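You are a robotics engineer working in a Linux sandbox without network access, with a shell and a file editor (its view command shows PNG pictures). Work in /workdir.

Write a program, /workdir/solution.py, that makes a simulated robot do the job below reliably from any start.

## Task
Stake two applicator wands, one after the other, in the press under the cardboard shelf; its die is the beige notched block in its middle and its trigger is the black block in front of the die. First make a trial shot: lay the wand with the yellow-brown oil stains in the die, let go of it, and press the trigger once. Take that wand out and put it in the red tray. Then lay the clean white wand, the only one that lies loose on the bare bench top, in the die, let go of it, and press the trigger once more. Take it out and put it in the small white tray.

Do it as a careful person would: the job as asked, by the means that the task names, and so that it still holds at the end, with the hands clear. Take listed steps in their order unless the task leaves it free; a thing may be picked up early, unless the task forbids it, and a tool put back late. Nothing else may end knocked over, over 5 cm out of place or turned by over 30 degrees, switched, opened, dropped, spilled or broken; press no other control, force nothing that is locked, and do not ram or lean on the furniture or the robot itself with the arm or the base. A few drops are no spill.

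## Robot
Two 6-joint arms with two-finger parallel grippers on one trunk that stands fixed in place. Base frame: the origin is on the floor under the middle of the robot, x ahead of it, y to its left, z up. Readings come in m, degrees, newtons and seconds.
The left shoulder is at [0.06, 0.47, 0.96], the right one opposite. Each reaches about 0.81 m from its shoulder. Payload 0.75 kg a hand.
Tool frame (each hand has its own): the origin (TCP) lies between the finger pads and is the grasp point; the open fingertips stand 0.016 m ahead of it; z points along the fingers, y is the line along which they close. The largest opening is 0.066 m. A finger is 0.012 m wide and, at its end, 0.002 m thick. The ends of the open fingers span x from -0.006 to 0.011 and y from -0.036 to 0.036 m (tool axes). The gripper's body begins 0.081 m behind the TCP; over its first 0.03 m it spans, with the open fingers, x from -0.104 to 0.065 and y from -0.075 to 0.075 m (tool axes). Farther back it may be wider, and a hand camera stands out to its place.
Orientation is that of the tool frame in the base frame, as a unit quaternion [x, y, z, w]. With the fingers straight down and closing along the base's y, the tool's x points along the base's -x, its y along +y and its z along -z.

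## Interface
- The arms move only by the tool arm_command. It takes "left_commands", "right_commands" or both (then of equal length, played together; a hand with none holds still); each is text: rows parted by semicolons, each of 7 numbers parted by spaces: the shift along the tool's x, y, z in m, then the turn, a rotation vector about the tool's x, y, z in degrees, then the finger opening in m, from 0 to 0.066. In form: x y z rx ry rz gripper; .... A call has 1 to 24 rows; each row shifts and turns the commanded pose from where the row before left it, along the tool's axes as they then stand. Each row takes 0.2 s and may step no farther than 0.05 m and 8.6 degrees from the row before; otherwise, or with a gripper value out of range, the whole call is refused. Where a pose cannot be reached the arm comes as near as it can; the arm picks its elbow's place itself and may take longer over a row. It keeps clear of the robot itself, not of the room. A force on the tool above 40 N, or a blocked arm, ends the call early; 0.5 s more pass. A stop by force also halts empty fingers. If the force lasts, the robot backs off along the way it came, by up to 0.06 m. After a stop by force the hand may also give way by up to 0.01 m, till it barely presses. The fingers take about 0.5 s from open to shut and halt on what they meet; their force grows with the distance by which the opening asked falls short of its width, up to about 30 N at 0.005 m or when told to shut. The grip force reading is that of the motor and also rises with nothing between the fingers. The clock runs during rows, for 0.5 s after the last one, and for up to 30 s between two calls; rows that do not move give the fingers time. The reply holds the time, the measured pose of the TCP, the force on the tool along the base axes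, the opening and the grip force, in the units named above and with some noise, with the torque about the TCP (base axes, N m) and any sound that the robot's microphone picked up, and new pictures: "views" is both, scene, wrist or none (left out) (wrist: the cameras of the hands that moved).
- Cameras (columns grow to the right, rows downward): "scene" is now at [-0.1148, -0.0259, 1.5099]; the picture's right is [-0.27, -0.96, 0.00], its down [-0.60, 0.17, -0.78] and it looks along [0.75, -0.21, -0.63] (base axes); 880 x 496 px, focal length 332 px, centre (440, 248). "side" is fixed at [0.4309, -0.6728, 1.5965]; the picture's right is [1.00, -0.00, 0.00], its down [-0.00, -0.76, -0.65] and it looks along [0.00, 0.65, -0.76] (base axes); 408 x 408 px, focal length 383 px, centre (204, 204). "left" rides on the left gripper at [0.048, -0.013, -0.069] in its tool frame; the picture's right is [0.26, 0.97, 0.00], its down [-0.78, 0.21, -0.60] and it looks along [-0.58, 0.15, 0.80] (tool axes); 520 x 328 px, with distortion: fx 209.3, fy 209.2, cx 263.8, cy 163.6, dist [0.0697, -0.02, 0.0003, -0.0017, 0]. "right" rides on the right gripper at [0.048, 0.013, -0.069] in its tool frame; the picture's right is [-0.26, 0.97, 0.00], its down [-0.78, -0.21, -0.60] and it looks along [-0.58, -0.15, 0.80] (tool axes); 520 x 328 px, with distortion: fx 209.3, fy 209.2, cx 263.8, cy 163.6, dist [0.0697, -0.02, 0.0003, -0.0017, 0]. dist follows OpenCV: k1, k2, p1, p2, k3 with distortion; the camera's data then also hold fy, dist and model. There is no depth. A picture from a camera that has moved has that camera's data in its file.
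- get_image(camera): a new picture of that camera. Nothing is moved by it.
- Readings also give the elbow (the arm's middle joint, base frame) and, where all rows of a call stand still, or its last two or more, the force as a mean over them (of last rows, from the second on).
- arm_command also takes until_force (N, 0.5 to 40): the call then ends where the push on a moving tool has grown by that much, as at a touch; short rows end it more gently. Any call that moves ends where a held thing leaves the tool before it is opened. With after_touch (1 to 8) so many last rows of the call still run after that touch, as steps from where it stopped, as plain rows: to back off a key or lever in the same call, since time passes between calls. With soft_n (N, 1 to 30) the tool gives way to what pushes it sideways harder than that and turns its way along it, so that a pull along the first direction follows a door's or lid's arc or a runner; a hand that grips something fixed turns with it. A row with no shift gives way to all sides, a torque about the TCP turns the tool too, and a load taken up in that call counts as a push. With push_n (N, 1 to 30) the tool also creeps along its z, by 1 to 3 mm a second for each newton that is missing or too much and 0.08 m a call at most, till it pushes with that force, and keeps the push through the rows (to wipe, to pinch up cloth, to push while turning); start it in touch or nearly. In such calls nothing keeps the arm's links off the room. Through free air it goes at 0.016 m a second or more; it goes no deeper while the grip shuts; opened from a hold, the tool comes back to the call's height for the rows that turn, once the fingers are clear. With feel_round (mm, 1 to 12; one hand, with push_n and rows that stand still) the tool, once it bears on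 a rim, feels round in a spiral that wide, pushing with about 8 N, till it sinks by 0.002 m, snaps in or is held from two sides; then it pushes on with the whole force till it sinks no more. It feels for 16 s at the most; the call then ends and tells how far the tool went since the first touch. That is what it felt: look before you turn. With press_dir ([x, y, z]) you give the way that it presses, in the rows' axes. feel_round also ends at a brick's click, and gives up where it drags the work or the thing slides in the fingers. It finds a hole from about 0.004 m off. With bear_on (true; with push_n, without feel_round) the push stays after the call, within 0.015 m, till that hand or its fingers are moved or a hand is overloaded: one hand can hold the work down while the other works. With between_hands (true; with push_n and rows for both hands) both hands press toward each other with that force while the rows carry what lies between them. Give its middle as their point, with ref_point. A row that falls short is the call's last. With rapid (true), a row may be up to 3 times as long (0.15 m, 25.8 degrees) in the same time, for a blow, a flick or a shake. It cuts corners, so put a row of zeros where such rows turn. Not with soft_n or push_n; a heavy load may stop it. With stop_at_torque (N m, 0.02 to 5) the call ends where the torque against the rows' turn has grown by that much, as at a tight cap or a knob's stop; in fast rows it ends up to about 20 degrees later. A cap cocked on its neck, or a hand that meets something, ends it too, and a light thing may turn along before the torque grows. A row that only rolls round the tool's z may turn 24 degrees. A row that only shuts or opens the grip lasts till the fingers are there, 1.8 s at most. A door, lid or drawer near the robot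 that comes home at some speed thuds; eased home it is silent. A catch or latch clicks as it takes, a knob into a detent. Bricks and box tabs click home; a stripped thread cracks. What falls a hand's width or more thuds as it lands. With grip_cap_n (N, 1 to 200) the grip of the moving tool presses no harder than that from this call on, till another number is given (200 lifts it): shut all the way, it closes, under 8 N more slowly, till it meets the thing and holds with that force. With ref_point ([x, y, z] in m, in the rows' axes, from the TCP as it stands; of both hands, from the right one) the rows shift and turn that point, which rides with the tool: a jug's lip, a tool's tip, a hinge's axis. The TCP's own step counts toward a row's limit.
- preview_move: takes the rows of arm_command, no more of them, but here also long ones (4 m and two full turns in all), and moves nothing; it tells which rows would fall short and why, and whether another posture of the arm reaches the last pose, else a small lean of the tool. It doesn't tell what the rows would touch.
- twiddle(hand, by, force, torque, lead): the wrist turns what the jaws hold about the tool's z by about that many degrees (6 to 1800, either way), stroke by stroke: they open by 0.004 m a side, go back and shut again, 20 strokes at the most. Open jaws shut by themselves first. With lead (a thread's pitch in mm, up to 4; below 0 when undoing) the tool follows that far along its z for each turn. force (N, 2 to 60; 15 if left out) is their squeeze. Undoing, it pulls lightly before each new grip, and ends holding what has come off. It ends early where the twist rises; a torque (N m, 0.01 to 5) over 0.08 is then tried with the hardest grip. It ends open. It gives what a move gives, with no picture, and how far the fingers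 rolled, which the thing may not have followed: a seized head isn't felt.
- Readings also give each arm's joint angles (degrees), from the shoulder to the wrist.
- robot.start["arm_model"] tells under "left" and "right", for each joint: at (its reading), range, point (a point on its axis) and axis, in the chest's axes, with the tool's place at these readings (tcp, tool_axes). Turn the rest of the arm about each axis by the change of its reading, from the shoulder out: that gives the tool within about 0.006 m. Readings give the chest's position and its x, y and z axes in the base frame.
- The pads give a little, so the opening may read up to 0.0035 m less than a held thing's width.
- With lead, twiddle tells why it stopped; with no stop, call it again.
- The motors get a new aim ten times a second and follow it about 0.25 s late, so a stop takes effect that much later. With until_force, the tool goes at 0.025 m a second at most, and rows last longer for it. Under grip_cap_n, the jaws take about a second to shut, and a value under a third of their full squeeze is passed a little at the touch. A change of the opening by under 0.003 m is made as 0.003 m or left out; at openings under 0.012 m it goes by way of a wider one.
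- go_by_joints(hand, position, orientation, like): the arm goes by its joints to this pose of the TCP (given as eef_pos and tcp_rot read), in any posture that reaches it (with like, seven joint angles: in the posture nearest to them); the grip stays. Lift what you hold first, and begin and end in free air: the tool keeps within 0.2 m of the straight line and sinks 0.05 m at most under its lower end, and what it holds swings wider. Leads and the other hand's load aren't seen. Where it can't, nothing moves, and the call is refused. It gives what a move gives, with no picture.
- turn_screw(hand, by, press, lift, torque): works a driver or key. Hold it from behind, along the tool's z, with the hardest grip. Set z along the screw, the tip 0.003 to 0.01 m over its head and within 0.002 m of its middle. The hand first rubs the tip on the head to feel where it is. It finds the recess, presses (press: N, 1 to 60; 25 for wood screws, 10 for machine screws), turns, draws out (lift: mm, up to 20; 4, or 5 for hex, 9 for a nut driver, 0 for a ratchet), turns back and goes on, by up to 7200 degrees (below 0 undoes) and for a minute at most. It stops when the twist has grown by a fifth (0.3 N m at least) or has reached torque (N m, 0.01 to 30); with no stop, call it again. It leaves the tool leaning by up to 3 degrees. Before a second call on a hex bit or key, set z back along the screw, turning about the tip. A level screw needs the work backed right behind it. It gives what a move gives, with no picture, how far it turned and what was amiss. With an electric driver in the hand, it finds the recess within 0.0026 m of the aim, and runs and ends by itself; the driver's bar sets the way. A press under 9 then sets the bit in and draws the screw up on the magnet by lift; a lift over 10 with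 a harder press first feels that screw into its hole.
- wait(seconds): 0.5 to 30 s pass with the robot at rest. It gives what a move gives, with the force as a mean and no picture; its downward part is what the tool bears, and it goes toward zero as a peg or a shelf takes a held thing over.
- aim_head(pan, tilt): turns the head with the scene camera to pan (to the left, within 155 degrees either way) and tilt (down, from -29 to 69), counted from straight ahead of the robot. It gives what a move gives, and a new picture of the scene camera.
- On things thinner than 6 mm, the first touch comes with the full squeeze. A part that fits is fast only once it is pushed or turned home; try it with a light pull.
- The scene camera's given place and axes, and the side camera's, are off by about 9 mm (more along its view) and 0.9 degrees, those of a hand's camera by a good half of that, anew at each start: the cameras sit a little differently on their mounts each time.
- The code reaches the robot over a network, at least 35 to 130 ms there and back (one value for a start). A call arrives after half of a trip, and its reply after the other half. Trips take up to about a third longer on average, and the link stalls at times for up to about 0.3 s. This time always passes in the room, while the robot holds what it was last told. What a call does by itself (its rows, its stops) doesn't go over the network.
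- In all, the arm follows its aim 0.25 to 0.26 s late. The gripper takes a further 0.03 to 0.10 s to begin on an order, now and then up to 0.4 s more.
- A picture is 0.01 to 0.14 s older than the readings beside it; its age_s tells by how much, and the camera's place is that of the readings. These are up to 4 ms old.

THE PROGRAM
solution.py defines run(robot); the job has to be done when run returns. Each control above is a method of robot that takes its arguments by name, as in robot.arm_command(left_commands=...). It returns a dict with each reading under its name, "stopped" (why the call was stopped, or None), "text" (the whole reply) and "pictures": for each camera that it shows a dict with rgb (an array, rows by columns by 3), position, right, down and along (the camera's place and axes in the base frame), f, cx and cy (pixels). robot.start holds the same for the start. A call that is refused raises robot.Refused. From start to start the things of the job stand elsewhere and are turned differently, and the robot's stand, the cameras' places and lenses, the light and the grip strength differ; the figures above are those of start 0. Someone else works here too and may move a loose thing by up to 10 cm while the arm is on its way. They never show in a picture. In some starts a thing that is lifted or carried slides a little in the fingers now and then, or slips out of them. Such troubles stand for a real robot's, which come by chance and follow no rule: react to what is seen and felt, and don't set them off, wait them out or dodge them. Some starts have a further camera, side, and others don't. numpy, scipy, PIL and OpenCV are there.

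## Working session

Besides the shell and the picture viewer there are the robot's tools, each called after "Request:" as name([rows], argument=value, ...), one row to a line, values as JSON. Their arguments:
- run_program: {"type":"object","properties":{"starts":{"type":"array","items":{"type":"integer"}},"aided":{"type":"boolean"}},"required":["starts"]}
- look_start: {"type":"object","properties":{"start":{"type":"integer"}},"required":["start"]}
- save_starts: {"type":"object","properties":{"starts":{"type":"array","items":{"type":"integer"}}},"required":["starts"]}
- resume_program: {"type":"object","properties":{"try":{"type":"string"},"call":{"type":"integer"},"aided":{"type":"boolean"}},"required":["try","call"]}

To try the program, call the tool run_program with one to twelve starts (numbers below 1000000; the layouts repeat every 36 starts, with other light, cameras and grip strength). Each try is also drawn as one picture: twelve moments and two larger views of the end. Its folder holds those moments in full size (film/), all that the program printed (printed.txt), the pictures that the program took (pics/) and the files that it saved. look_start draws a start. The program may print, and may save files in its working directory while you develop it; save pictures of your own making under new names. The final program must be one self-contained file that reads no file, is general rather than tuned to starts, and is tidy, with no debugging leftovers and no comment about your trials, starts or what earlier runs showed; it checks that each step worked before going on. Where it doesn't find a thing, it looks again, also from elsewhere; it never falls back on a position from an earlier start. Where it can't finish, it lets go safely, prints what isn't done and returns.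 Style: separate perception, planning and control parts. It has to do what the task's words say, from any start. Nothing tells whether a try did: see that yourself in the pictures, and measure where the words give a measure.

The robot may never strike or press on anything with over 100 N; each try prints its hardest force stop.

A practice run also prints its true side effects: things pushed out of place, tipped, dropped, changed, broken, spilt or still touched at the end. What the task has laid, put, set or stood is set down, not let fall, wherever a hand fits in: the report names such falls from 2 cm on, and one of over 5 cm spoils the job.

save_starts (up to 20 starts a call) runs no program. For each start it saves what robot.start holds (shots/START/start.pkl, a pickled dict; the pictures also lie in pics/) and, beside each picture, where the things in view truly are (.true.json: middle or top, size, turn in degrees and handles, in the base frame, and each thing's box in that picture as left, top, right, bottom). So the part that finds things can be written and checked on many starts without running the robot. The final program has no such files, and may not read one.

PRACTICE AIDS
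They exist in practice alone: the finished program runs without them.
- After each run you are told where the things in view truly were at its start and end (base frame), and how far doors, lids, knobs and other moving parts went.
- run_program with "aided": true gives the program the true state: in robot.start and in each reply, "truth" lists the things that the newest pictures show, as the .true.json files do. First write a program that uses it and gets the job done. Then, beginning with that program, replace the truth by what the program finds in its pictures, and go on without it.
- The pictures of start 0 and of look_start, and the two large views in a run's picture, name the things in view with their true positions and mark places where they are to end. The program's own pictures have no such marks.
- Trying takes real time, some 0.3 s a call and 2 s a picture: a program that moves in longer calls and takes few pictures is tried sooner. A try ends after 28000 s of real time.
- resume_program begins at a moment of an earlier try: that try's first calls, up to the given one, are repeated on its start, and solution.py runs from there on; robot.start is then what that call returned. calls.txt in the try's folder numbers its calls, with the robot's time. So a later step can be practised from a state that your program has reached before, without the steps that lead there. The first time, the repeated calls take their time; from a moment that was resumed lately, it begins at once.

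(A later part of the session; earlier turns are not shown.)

View /workdir/tmp/endv_a.png

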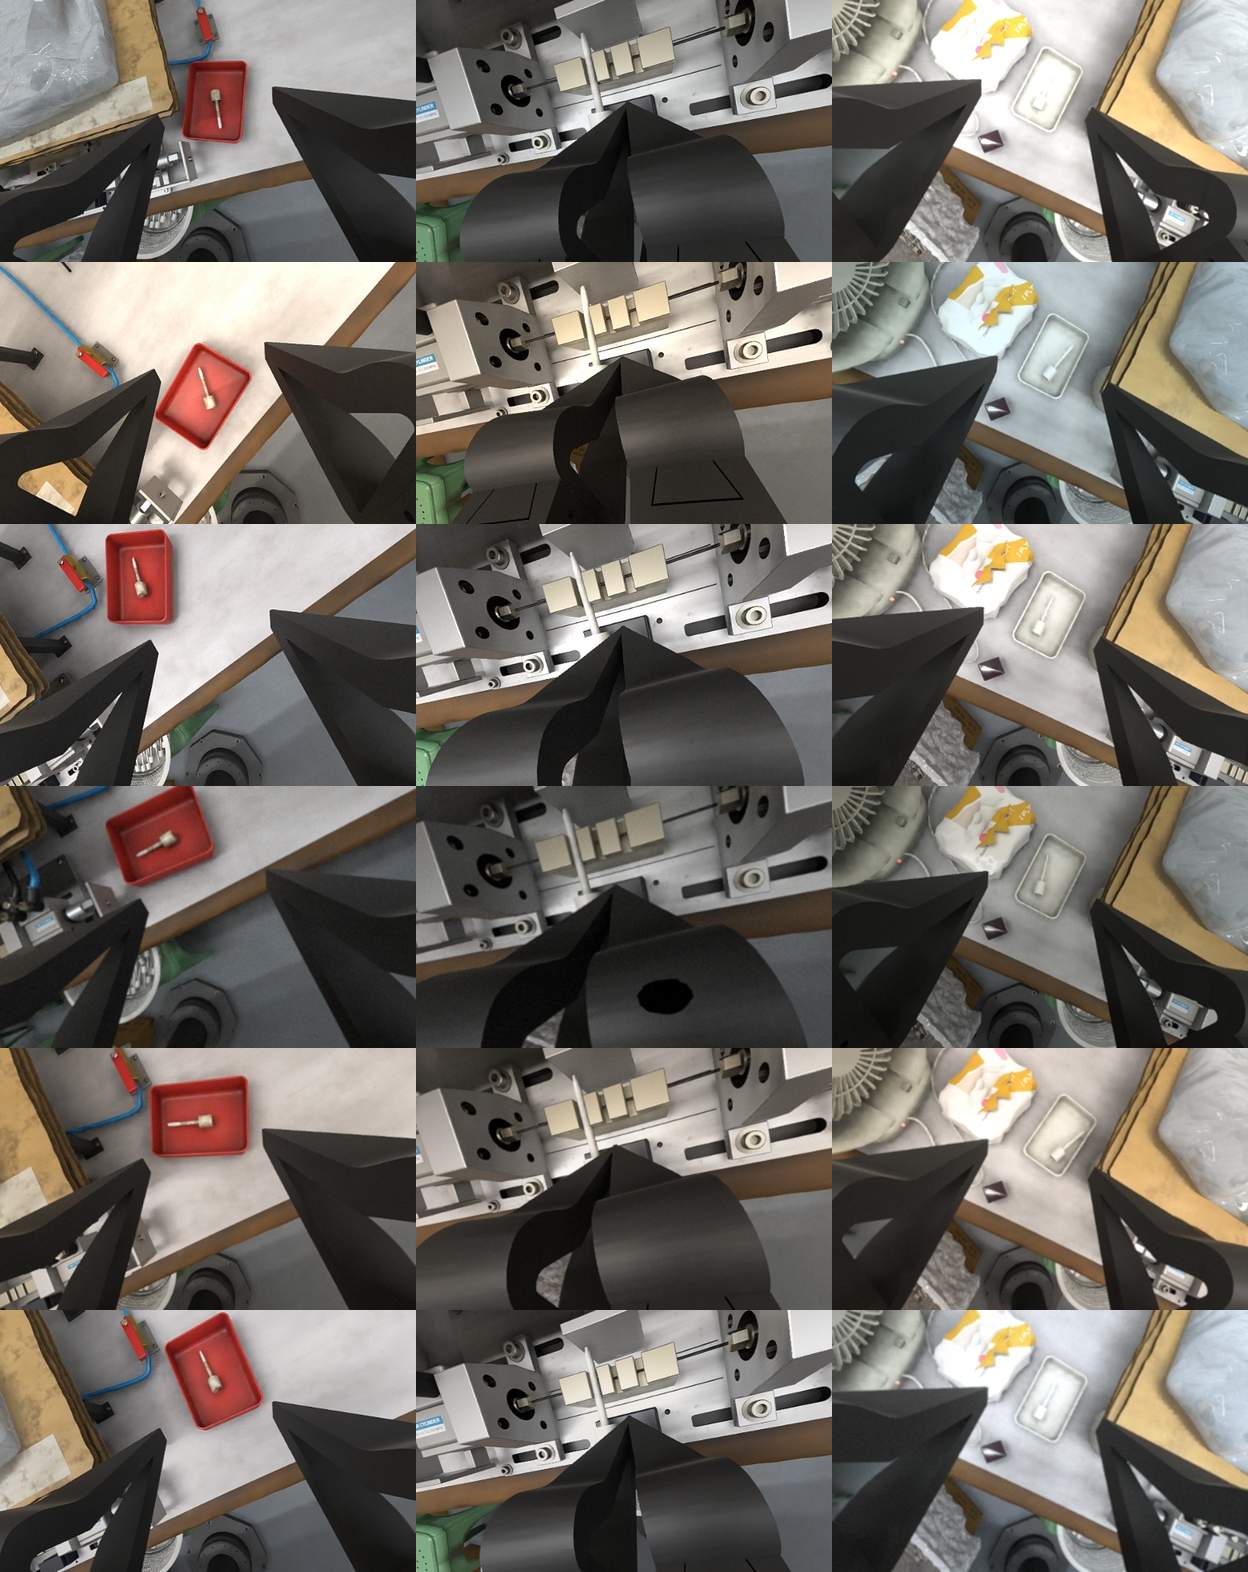

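View /workdir/tmp/endv_b.png

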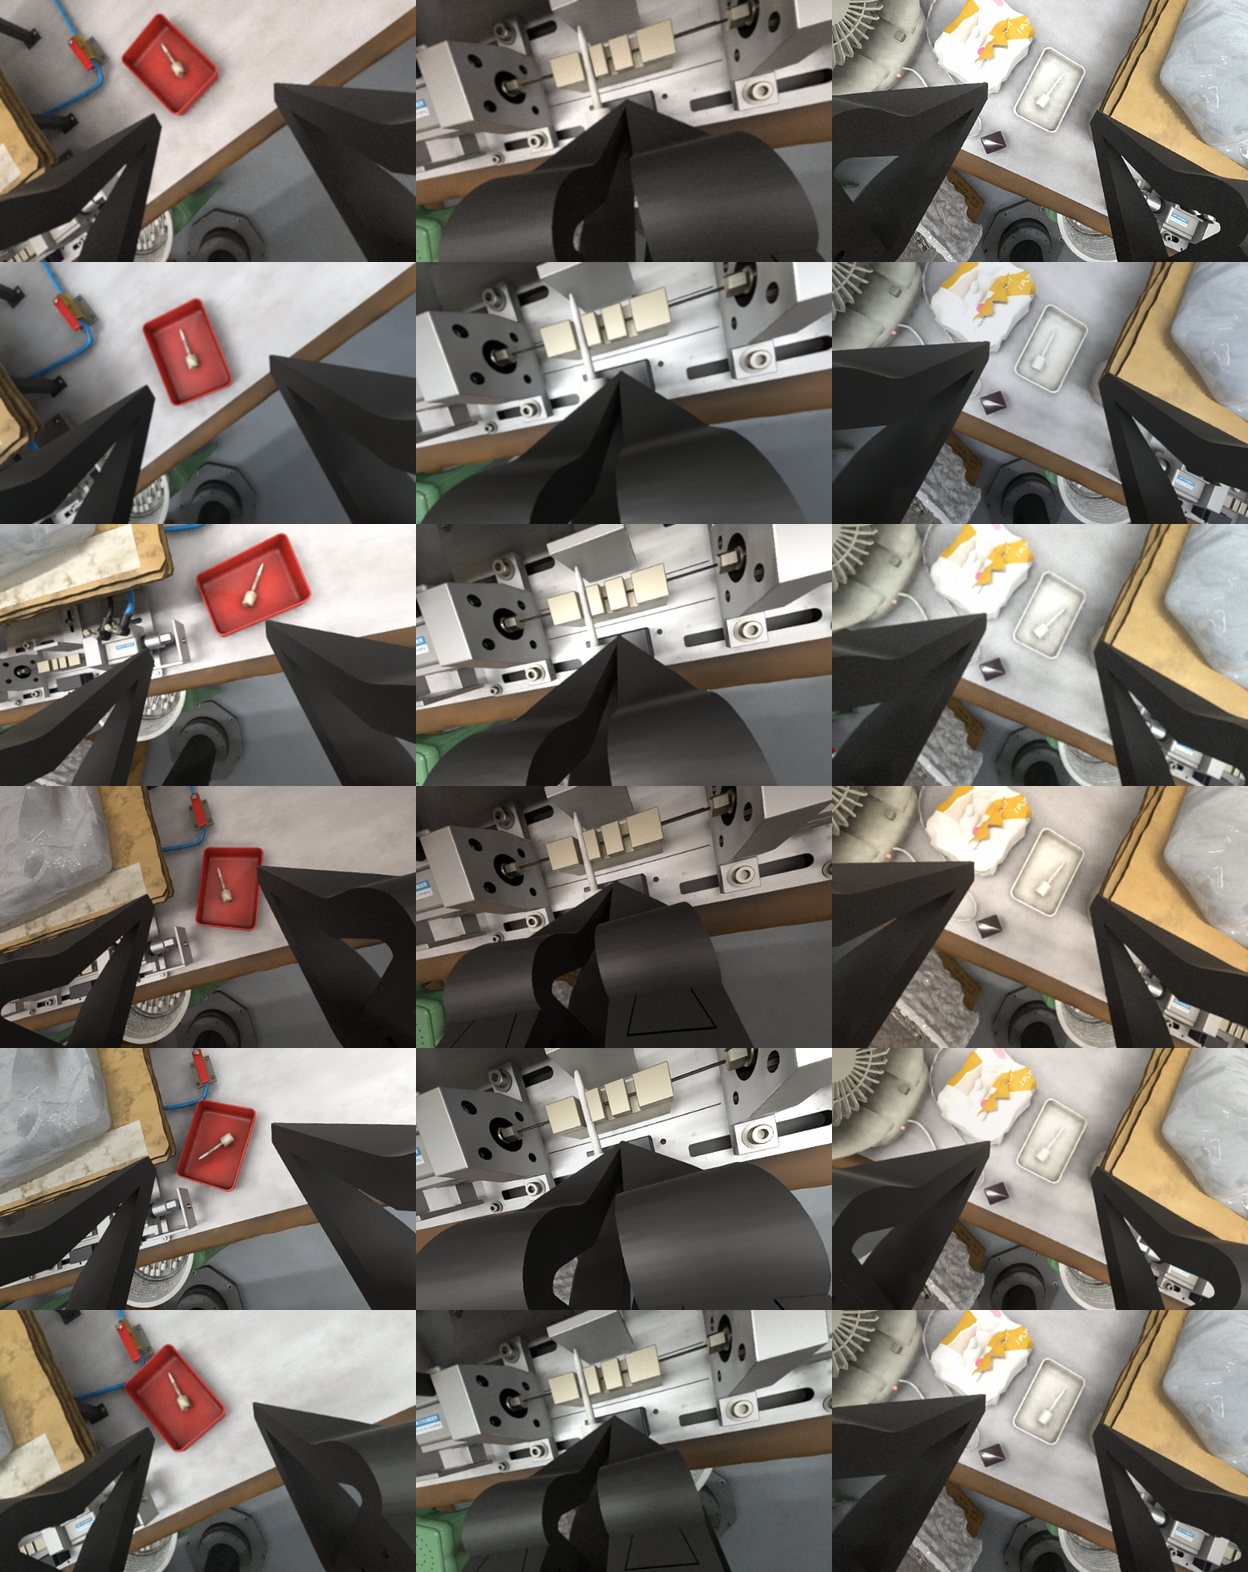

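```bash
cd /workdir && head -5 runs/060_start73088/calls.txt | cut -c1-220; for d in runs/060_*; do echo $d $(grep -ci click $d/calls.txt) $(grep -ci thud $d/calls.txt) $(ls $d/pics/*.png | wc -l); done; ls *.py | tr '\n' ' '; sed -n '/^class Staking/,$p' solution.py
```

```text
1 3.4 s arm_command
2 6.6 s arm_command
3 12.0 s arm_command
4 15.3 s arm_command
5 17.7 s arm_command
runs/060_start73008 0 0 133
runs/060_start73049 0 0 70
runs/060_start73088 0 0 70
runs/060_start73127 0 0 70
runs/060_start73166 0 0 70
runs/060_start73205 0 0 132
runs/060_start73244 0 0 72
runs/060_start73283 0 0 79
runs/060_start73322 0 0 76
runs/060_start73361 0 0 70
runs/060_start73399 0 0 74
runs/060_start73437 0 0 85
b2.py ba0.py ba1.py ba2.py body.py ck.py core0.py crop.py dev.py devwrap.py dv.py endv.py exp1.py exp2.py exp20.py exp21.py exp3.py exp30.py exp31.py exp32.py exp33.py exp34.py exp35.py exp36.py exp37.py exp38.py exp39.py exp4.py exp40.py exp41.py exp42.py exp43.py exp44.py final_w10.py final_w13.py final_w14.py fing.py fr.py jl.py kin.py lib0.py lib1.py mkres.py mkset2.py mont.py pl.py pv.py pw.py relabel.py seq.py solution.py t1.py t10.py t11.py t12.py t13.py t14.py t15.py t16.py t17.py t18.py t19.py t2.py t20.py t21.py t22.py t23.py t24.py t25.py t26.py t27.py t28.py t29.py t3.py t30.py t31.py t32.py t33.py t34.py t35.py t36.py t37.py t38.py t39.py t4.py t40.py t41.py t42.py t43.py t44.py t45.py t46.py t47.py t48.py t49.py t5.py t50.py t51.py t52.py t53.py t54.py t55.py t56.py t57.py t58.py t59.py t6.py t60.py t61.py t62.py t63.py t64.py t65.py t66.py t67.py t68.py t69.py t7.py t70.py t71.py t72.py t73.py t74.py t75.py t76.py t77.py t78.py t79.py t8.py t80.py t81.py t82.py t83.py t84.py t85.py t9.py t90.py t91.py t92.py t93.py t94.py t95.py tools_dump.py tri.py v1.py class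 Staking:
    """One wand's way from the bench through the press to its tray.

    The carrier is the hand on the wand's side. The presser works the trigger, and may be the same hand.
    """

    def __init__(self, name, stained, tray, carrier, presser):
        self.name, self.stained, self.tray = name, stained, tray
        self.carrier, self.presser = carrier, presser
        self.busy = self.fetcher = carrier  # the hands that worked last, and that last had the wand on the bench
        self.may_be_in_die = self.done = False
        self.shots = 0

    @property
    def fitter(self):
        """The hand that reaches the die with the least roll, and so sets a wand straight best."""
        return min(self.carrier, self.presser, key=lambda hand: max(abs(hand.die_stance()[2, 1]), 0.15))

    def undone(self):
        steps = [(self.shots == 1, f"stake the {self.name} with one shot ({self.shots} heard)"),
                 (self.done, f"put the {self.name} in the {self.tray.name}")]
        return [step for done, step in steps if not done]

    def listen(self):
        """Count the clicks that the two hands have heard as this wand's shots. Tells whether there was one."""
        for arm in (self.carrier.arm, self.presser.arm):
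            self.shots, arm.clicks = self.shots + arm.clicks, 0
        return self.shots > 0

    def turn_to(self, hand):
        """Have the other hand make way for this one."""
        if hand is not self.busy:
            self.busy.withdraw()
            self.busy = hand
        return hand

    def load(self):
        """Get the wand to lie in the die up to the back stop, and straight, lest the shot throw it out."""
        fitter = self.fitter
        wand = self.turn_to(fitter).over_die() if self.may_be_in_die else None
        for _ in range(TRIES):
            if wand is None:
                self.turn_to(self.fetcher).take_for_die(self.fetcher.find_wand(self.stained))
            elif in_die(wand, 2.3 * MM, 3.3 * DEG):
                return
            else:
                fitter.take_from_die(wand)
            self.may_be_in_die = True
            self.busy.lay_in_die()
            wand = fitter.see_in_die() if self.busy is fitter else self.turn_to(fitter).over_die()
        if wand is None or not in_die(wand, 2.3 * MM):
            raise Setback("the wand would not lie right in the die")

    def shoot(self):
        self.turn_to(self.presser).press_trigger()
        self.presser.get_clear()

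    def unload(self):
        hand = self.turn_to(self.carrier)
        wand = hand.over_die()
        self.may_be_in_die = wand is not None
        handiest = self.fetcher if wand is None else hand if in_die(wand) else self.fitter
        if handiest is not hand:  # the other hand gets at the wand better, and passes it on by way of the die
            self.load()
            wand = self.turn_to(hand).over_die()
        if wand is None:
            wand = hand.find_wand(self.stained)
            if spare_in(self.tray, hand.tray_place, wand) > 0:
                return
            holds = hand.planner.laying_holds(wand) or hand.planner.all_holds(wand)
            hand.take_loose(wand, hand.need(next(iter(holds), None), "get at the wand"))
        else:
            hand.take_from_die(wand)
        self.fetcher = hand
        if not hand.lies_in_tray(self.tray, hand.lay_in_tray(self.tray)):
            raise Setback(f"the wand is not to be seen in the {self.tray.name}")

    def carry_out(self):
        self.carrier.find_press(shift(0.51, 0.0, 0.75))
        for _ in range(2 * TRIES):
            try:
                if not self.listen():
                    self.turn_to(self.carrier).find_tray(self.tray)
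                    self.load()
                    if self.listen():
                        print(f"{self.name}: the trigger went off as the wand was laid, so it is not pressed again")
                    else:
                        self.shoot()
                if not self.done:
                    self.unload()
                    self.done = True
                return self.busy.withdraw()
            except Setback as setback:
                print(f"{self.name}: {setback}")
                if self.busy.holding:
                    self.fetcher = self.busy
                self.busy.get_clear()
            finally:
                self.listen()
        if not self.shots or self.may_be_in_die and not self.done:
            raise Setback(f"the {self.name} did not get through the press")
        with contextlib.suppress(Setback):
            self.busy.withdraw()


def run(robot):
    right, left = Hand(robot, "right"), Hand(robot, "left")
    stakings = [Staking("oil-stained wand", True, RED_TRAY, right, right),
                Staking("clean wand", False, WHITE_TRAY, left, right)]
    try:
        left.park()
        right.park()
        for staking in stakings:
            staking.carry_out()
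    except (Setback, robot.Refused) as trouble:
        print(f"giving up: {trouble}")
        for hand in (right, left):
            with contextlib.suppress(Setback, robot.Refused):
                hand.get_clear()
                hand.withdraw()
    undone = [step for staking in stakings for step in staking.undone()]
    print("not done: " + "; ".join(undone) if undone else "both wands are staked and in their trays")
```

```bash
cd /workdir && for s in 73008 73205 73437 73088; do echo $s; ls runs/060_start$s/pics/*.png | xargs -n1 basename | sed 's/.png//; s/_right/R/; s/_left/L/; s/_scene/S/; s/_side/D/' | tr '\n' ' '; echo; done; cat seq.py | head -30; cat mont.py | head -20
```

```text
73008
000L 000R 000S 000D 009R 011R 014R 017R 019R 023R 025R 030R 034R 037R 045R 067R 073R 077R 081R 086R 093R 097R 099R 103R 107R 119R 122R 126R 141R 146R 150R 153R 160R 163R 167R 181R 185R 191L 193L 195L 197L 198L 199L 201L 202L 203L 204L 205L 207L 208L 209L 210L 211L 212L 213L 214L 217L 219L 223L 228L 229L 233L 238L 259L 260L 261L 262L 263L 264L 265L 266L 268L 269L 270L 275L 276L 277L 281L 282L 283L 284L 285L 286L 287L 288L 291L 292L 299L 301L 303L 308L 315L 326L 330R 334R 349L 353L 356L 359L 365L 366L 367L 368L 370L 371L 372L 373L 375L 376L 378L 379L 380L 381L 382L 383L 384L 385L 400L 401L 402L 403L 404L 405L 406L 407L 409L 410L 411L 412L 413L 414L 415L 416L 
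73205
000L 000R 000S 000D 009R 011R 014R 017R 019R 023R 025R 030R 034R 040R 047R 066R 068R 073R 077R 081R 089R 092R 094R 099R 102R 112R 115R 119R 138R 142R 146R 149R 156R 158R 161R 178R 180R 187L 188L 189L 190L 191L 192L 193L 194L 197L 199L 200L 201L 202L 203L 204L 205L 207L 209L 210L 211L 212L 213L 214L 215L 217L 222L 223L 224L 225L 226L 227L 228L 229L 231L 233L 234L 235L 236L 237L 238L 239L 243L 246L 247L 248L 249L 254L 260L 261L 262L 263L 281L 286L 292L 297L 300L 306L 308L 311L 314L 317L 327L 331R 335R 352L 356L 360L 365L 371L 372L 373L 375L 376L 377L 378L 379L 380L 381L 382L 385L 386L 387L 400L 401L 402L 403L 404L 405L 406L 407L 410L 411L 412L 413L 414L 
73437
000L 000R 000S 000D 009R 012R 014R 017R 019R 023R 025R 030R 035R 039R 047R 069R 075R 079R 083R 086R 094R 098R 100R 103R 111R 128R 133R 136R 141R 149R 151R 153R 159R 163R 175R 177R 182R 197R 202R 206R 210R 216R 218R 221R 236R 238R 244L 246L 248L 251L 252L 254L 256L 259L 263L 266L 269L 277L 299L 301L 305L 309L 312L 320L 322L 324L 327L 330L 342L 345R 349R 363L 368L 371L 374L 382L 384L 389L 390L 391L 392L 393L 408L 409L 413L 
73088
000L 000R 000S 000D 009R 011R 014R 017R 019R 023R 025R 030R 034R 037R 046R 070R 076R 080R 084R 090R 098R 102R 104R 109R 112R 122R 124R 129R 144R 148R 151R 155R 160R 163R 165R 179R 182R 188L 190L 192L 195L 197L 201L 203L 207L 210L 214L 219L 237L 239L 243L 246L 250L 256L 258L 260L 264L 268L 280R 282R 286R 301L 305L 308L 313L 318L 320L 322L 337L 339L 
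import sys,glob
from PIL import Image,ImageDraw
# seq.py run side n,n,n ...
items=[]
for a in sys.argv[1:]:
    r,side,ns=a.split(':')
    d=glob.glob('runs/'+r)[0]
    items+=[(r[-5:]+' '+n,f'{d}/pics/{int(n):03d}_{side}.png') for n in ns.split(',')]
W,H=390,246;C=4
im=Image.new('RGB',(C*W,H*((len(items)+C-1)//C)))
for i,(n,f) in enumerate(items):
    p=Image.open(f).convert('RGB').resize((W,H),Image.LANCZOS); ImageDraw.Draw(p).text((4,4),n,fill=(255,0,0))
    im.paste(p,(i%C*W,i//C*H))
im.save('tmp/seq.png')
import sys,cv2,numpy as np
# usage: mont.py out scale cols files...
out,sc,cols=sys.argv[1],float(sys.argv[2]),int(sys.argv[3])
ims=[]
for f in sys.argv[4:]:
    im=cv2.imread(f); im=cv2.resize(im,None,fx=sc,fy=sc,interpolation=cv2.INTER_CUBIC)
    cv2.putText(im,'/'.join(f.split('/')[-3:]).replace('/pics',''),(3,14),0,0.5,(0,255,255),1); ims.append(im)
h=max(i.shape[0] for i in ims); w=max(i.shape[1] for i in ims)
ims=[cv2.copyMakeBorder(i,0,h-i.shape[0],0,w-i.shape[1],0) for i in ims]
while len(ims)%cols: ims.append(np.zeros_like(ims[0]))
cv2.imwrite(out,np.vstack([np.hstack(ims[i:i+cols]) for i in range(0,len(ims),cols)]))
```

```bash
cd /workdir && python seq.py 060_start73437:right:103,111,128,133,136,141,149,151,153,159,163,175,177,182,197,202 060_start73088:right:104,109,112,122,124,129,280,282,286 060_start73088:left:301,305,308 && cp tmp/seq.png tmp/seq_a.png; python seq.py 060_start73008:left:191,193,197,199,203,208,214,219,228,238,259,266,277,288,301,326,365,368,372,385,400,407,412,416 && cp tmp/seq.png tmp/seq_b.png
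```

```text
(no output)
```

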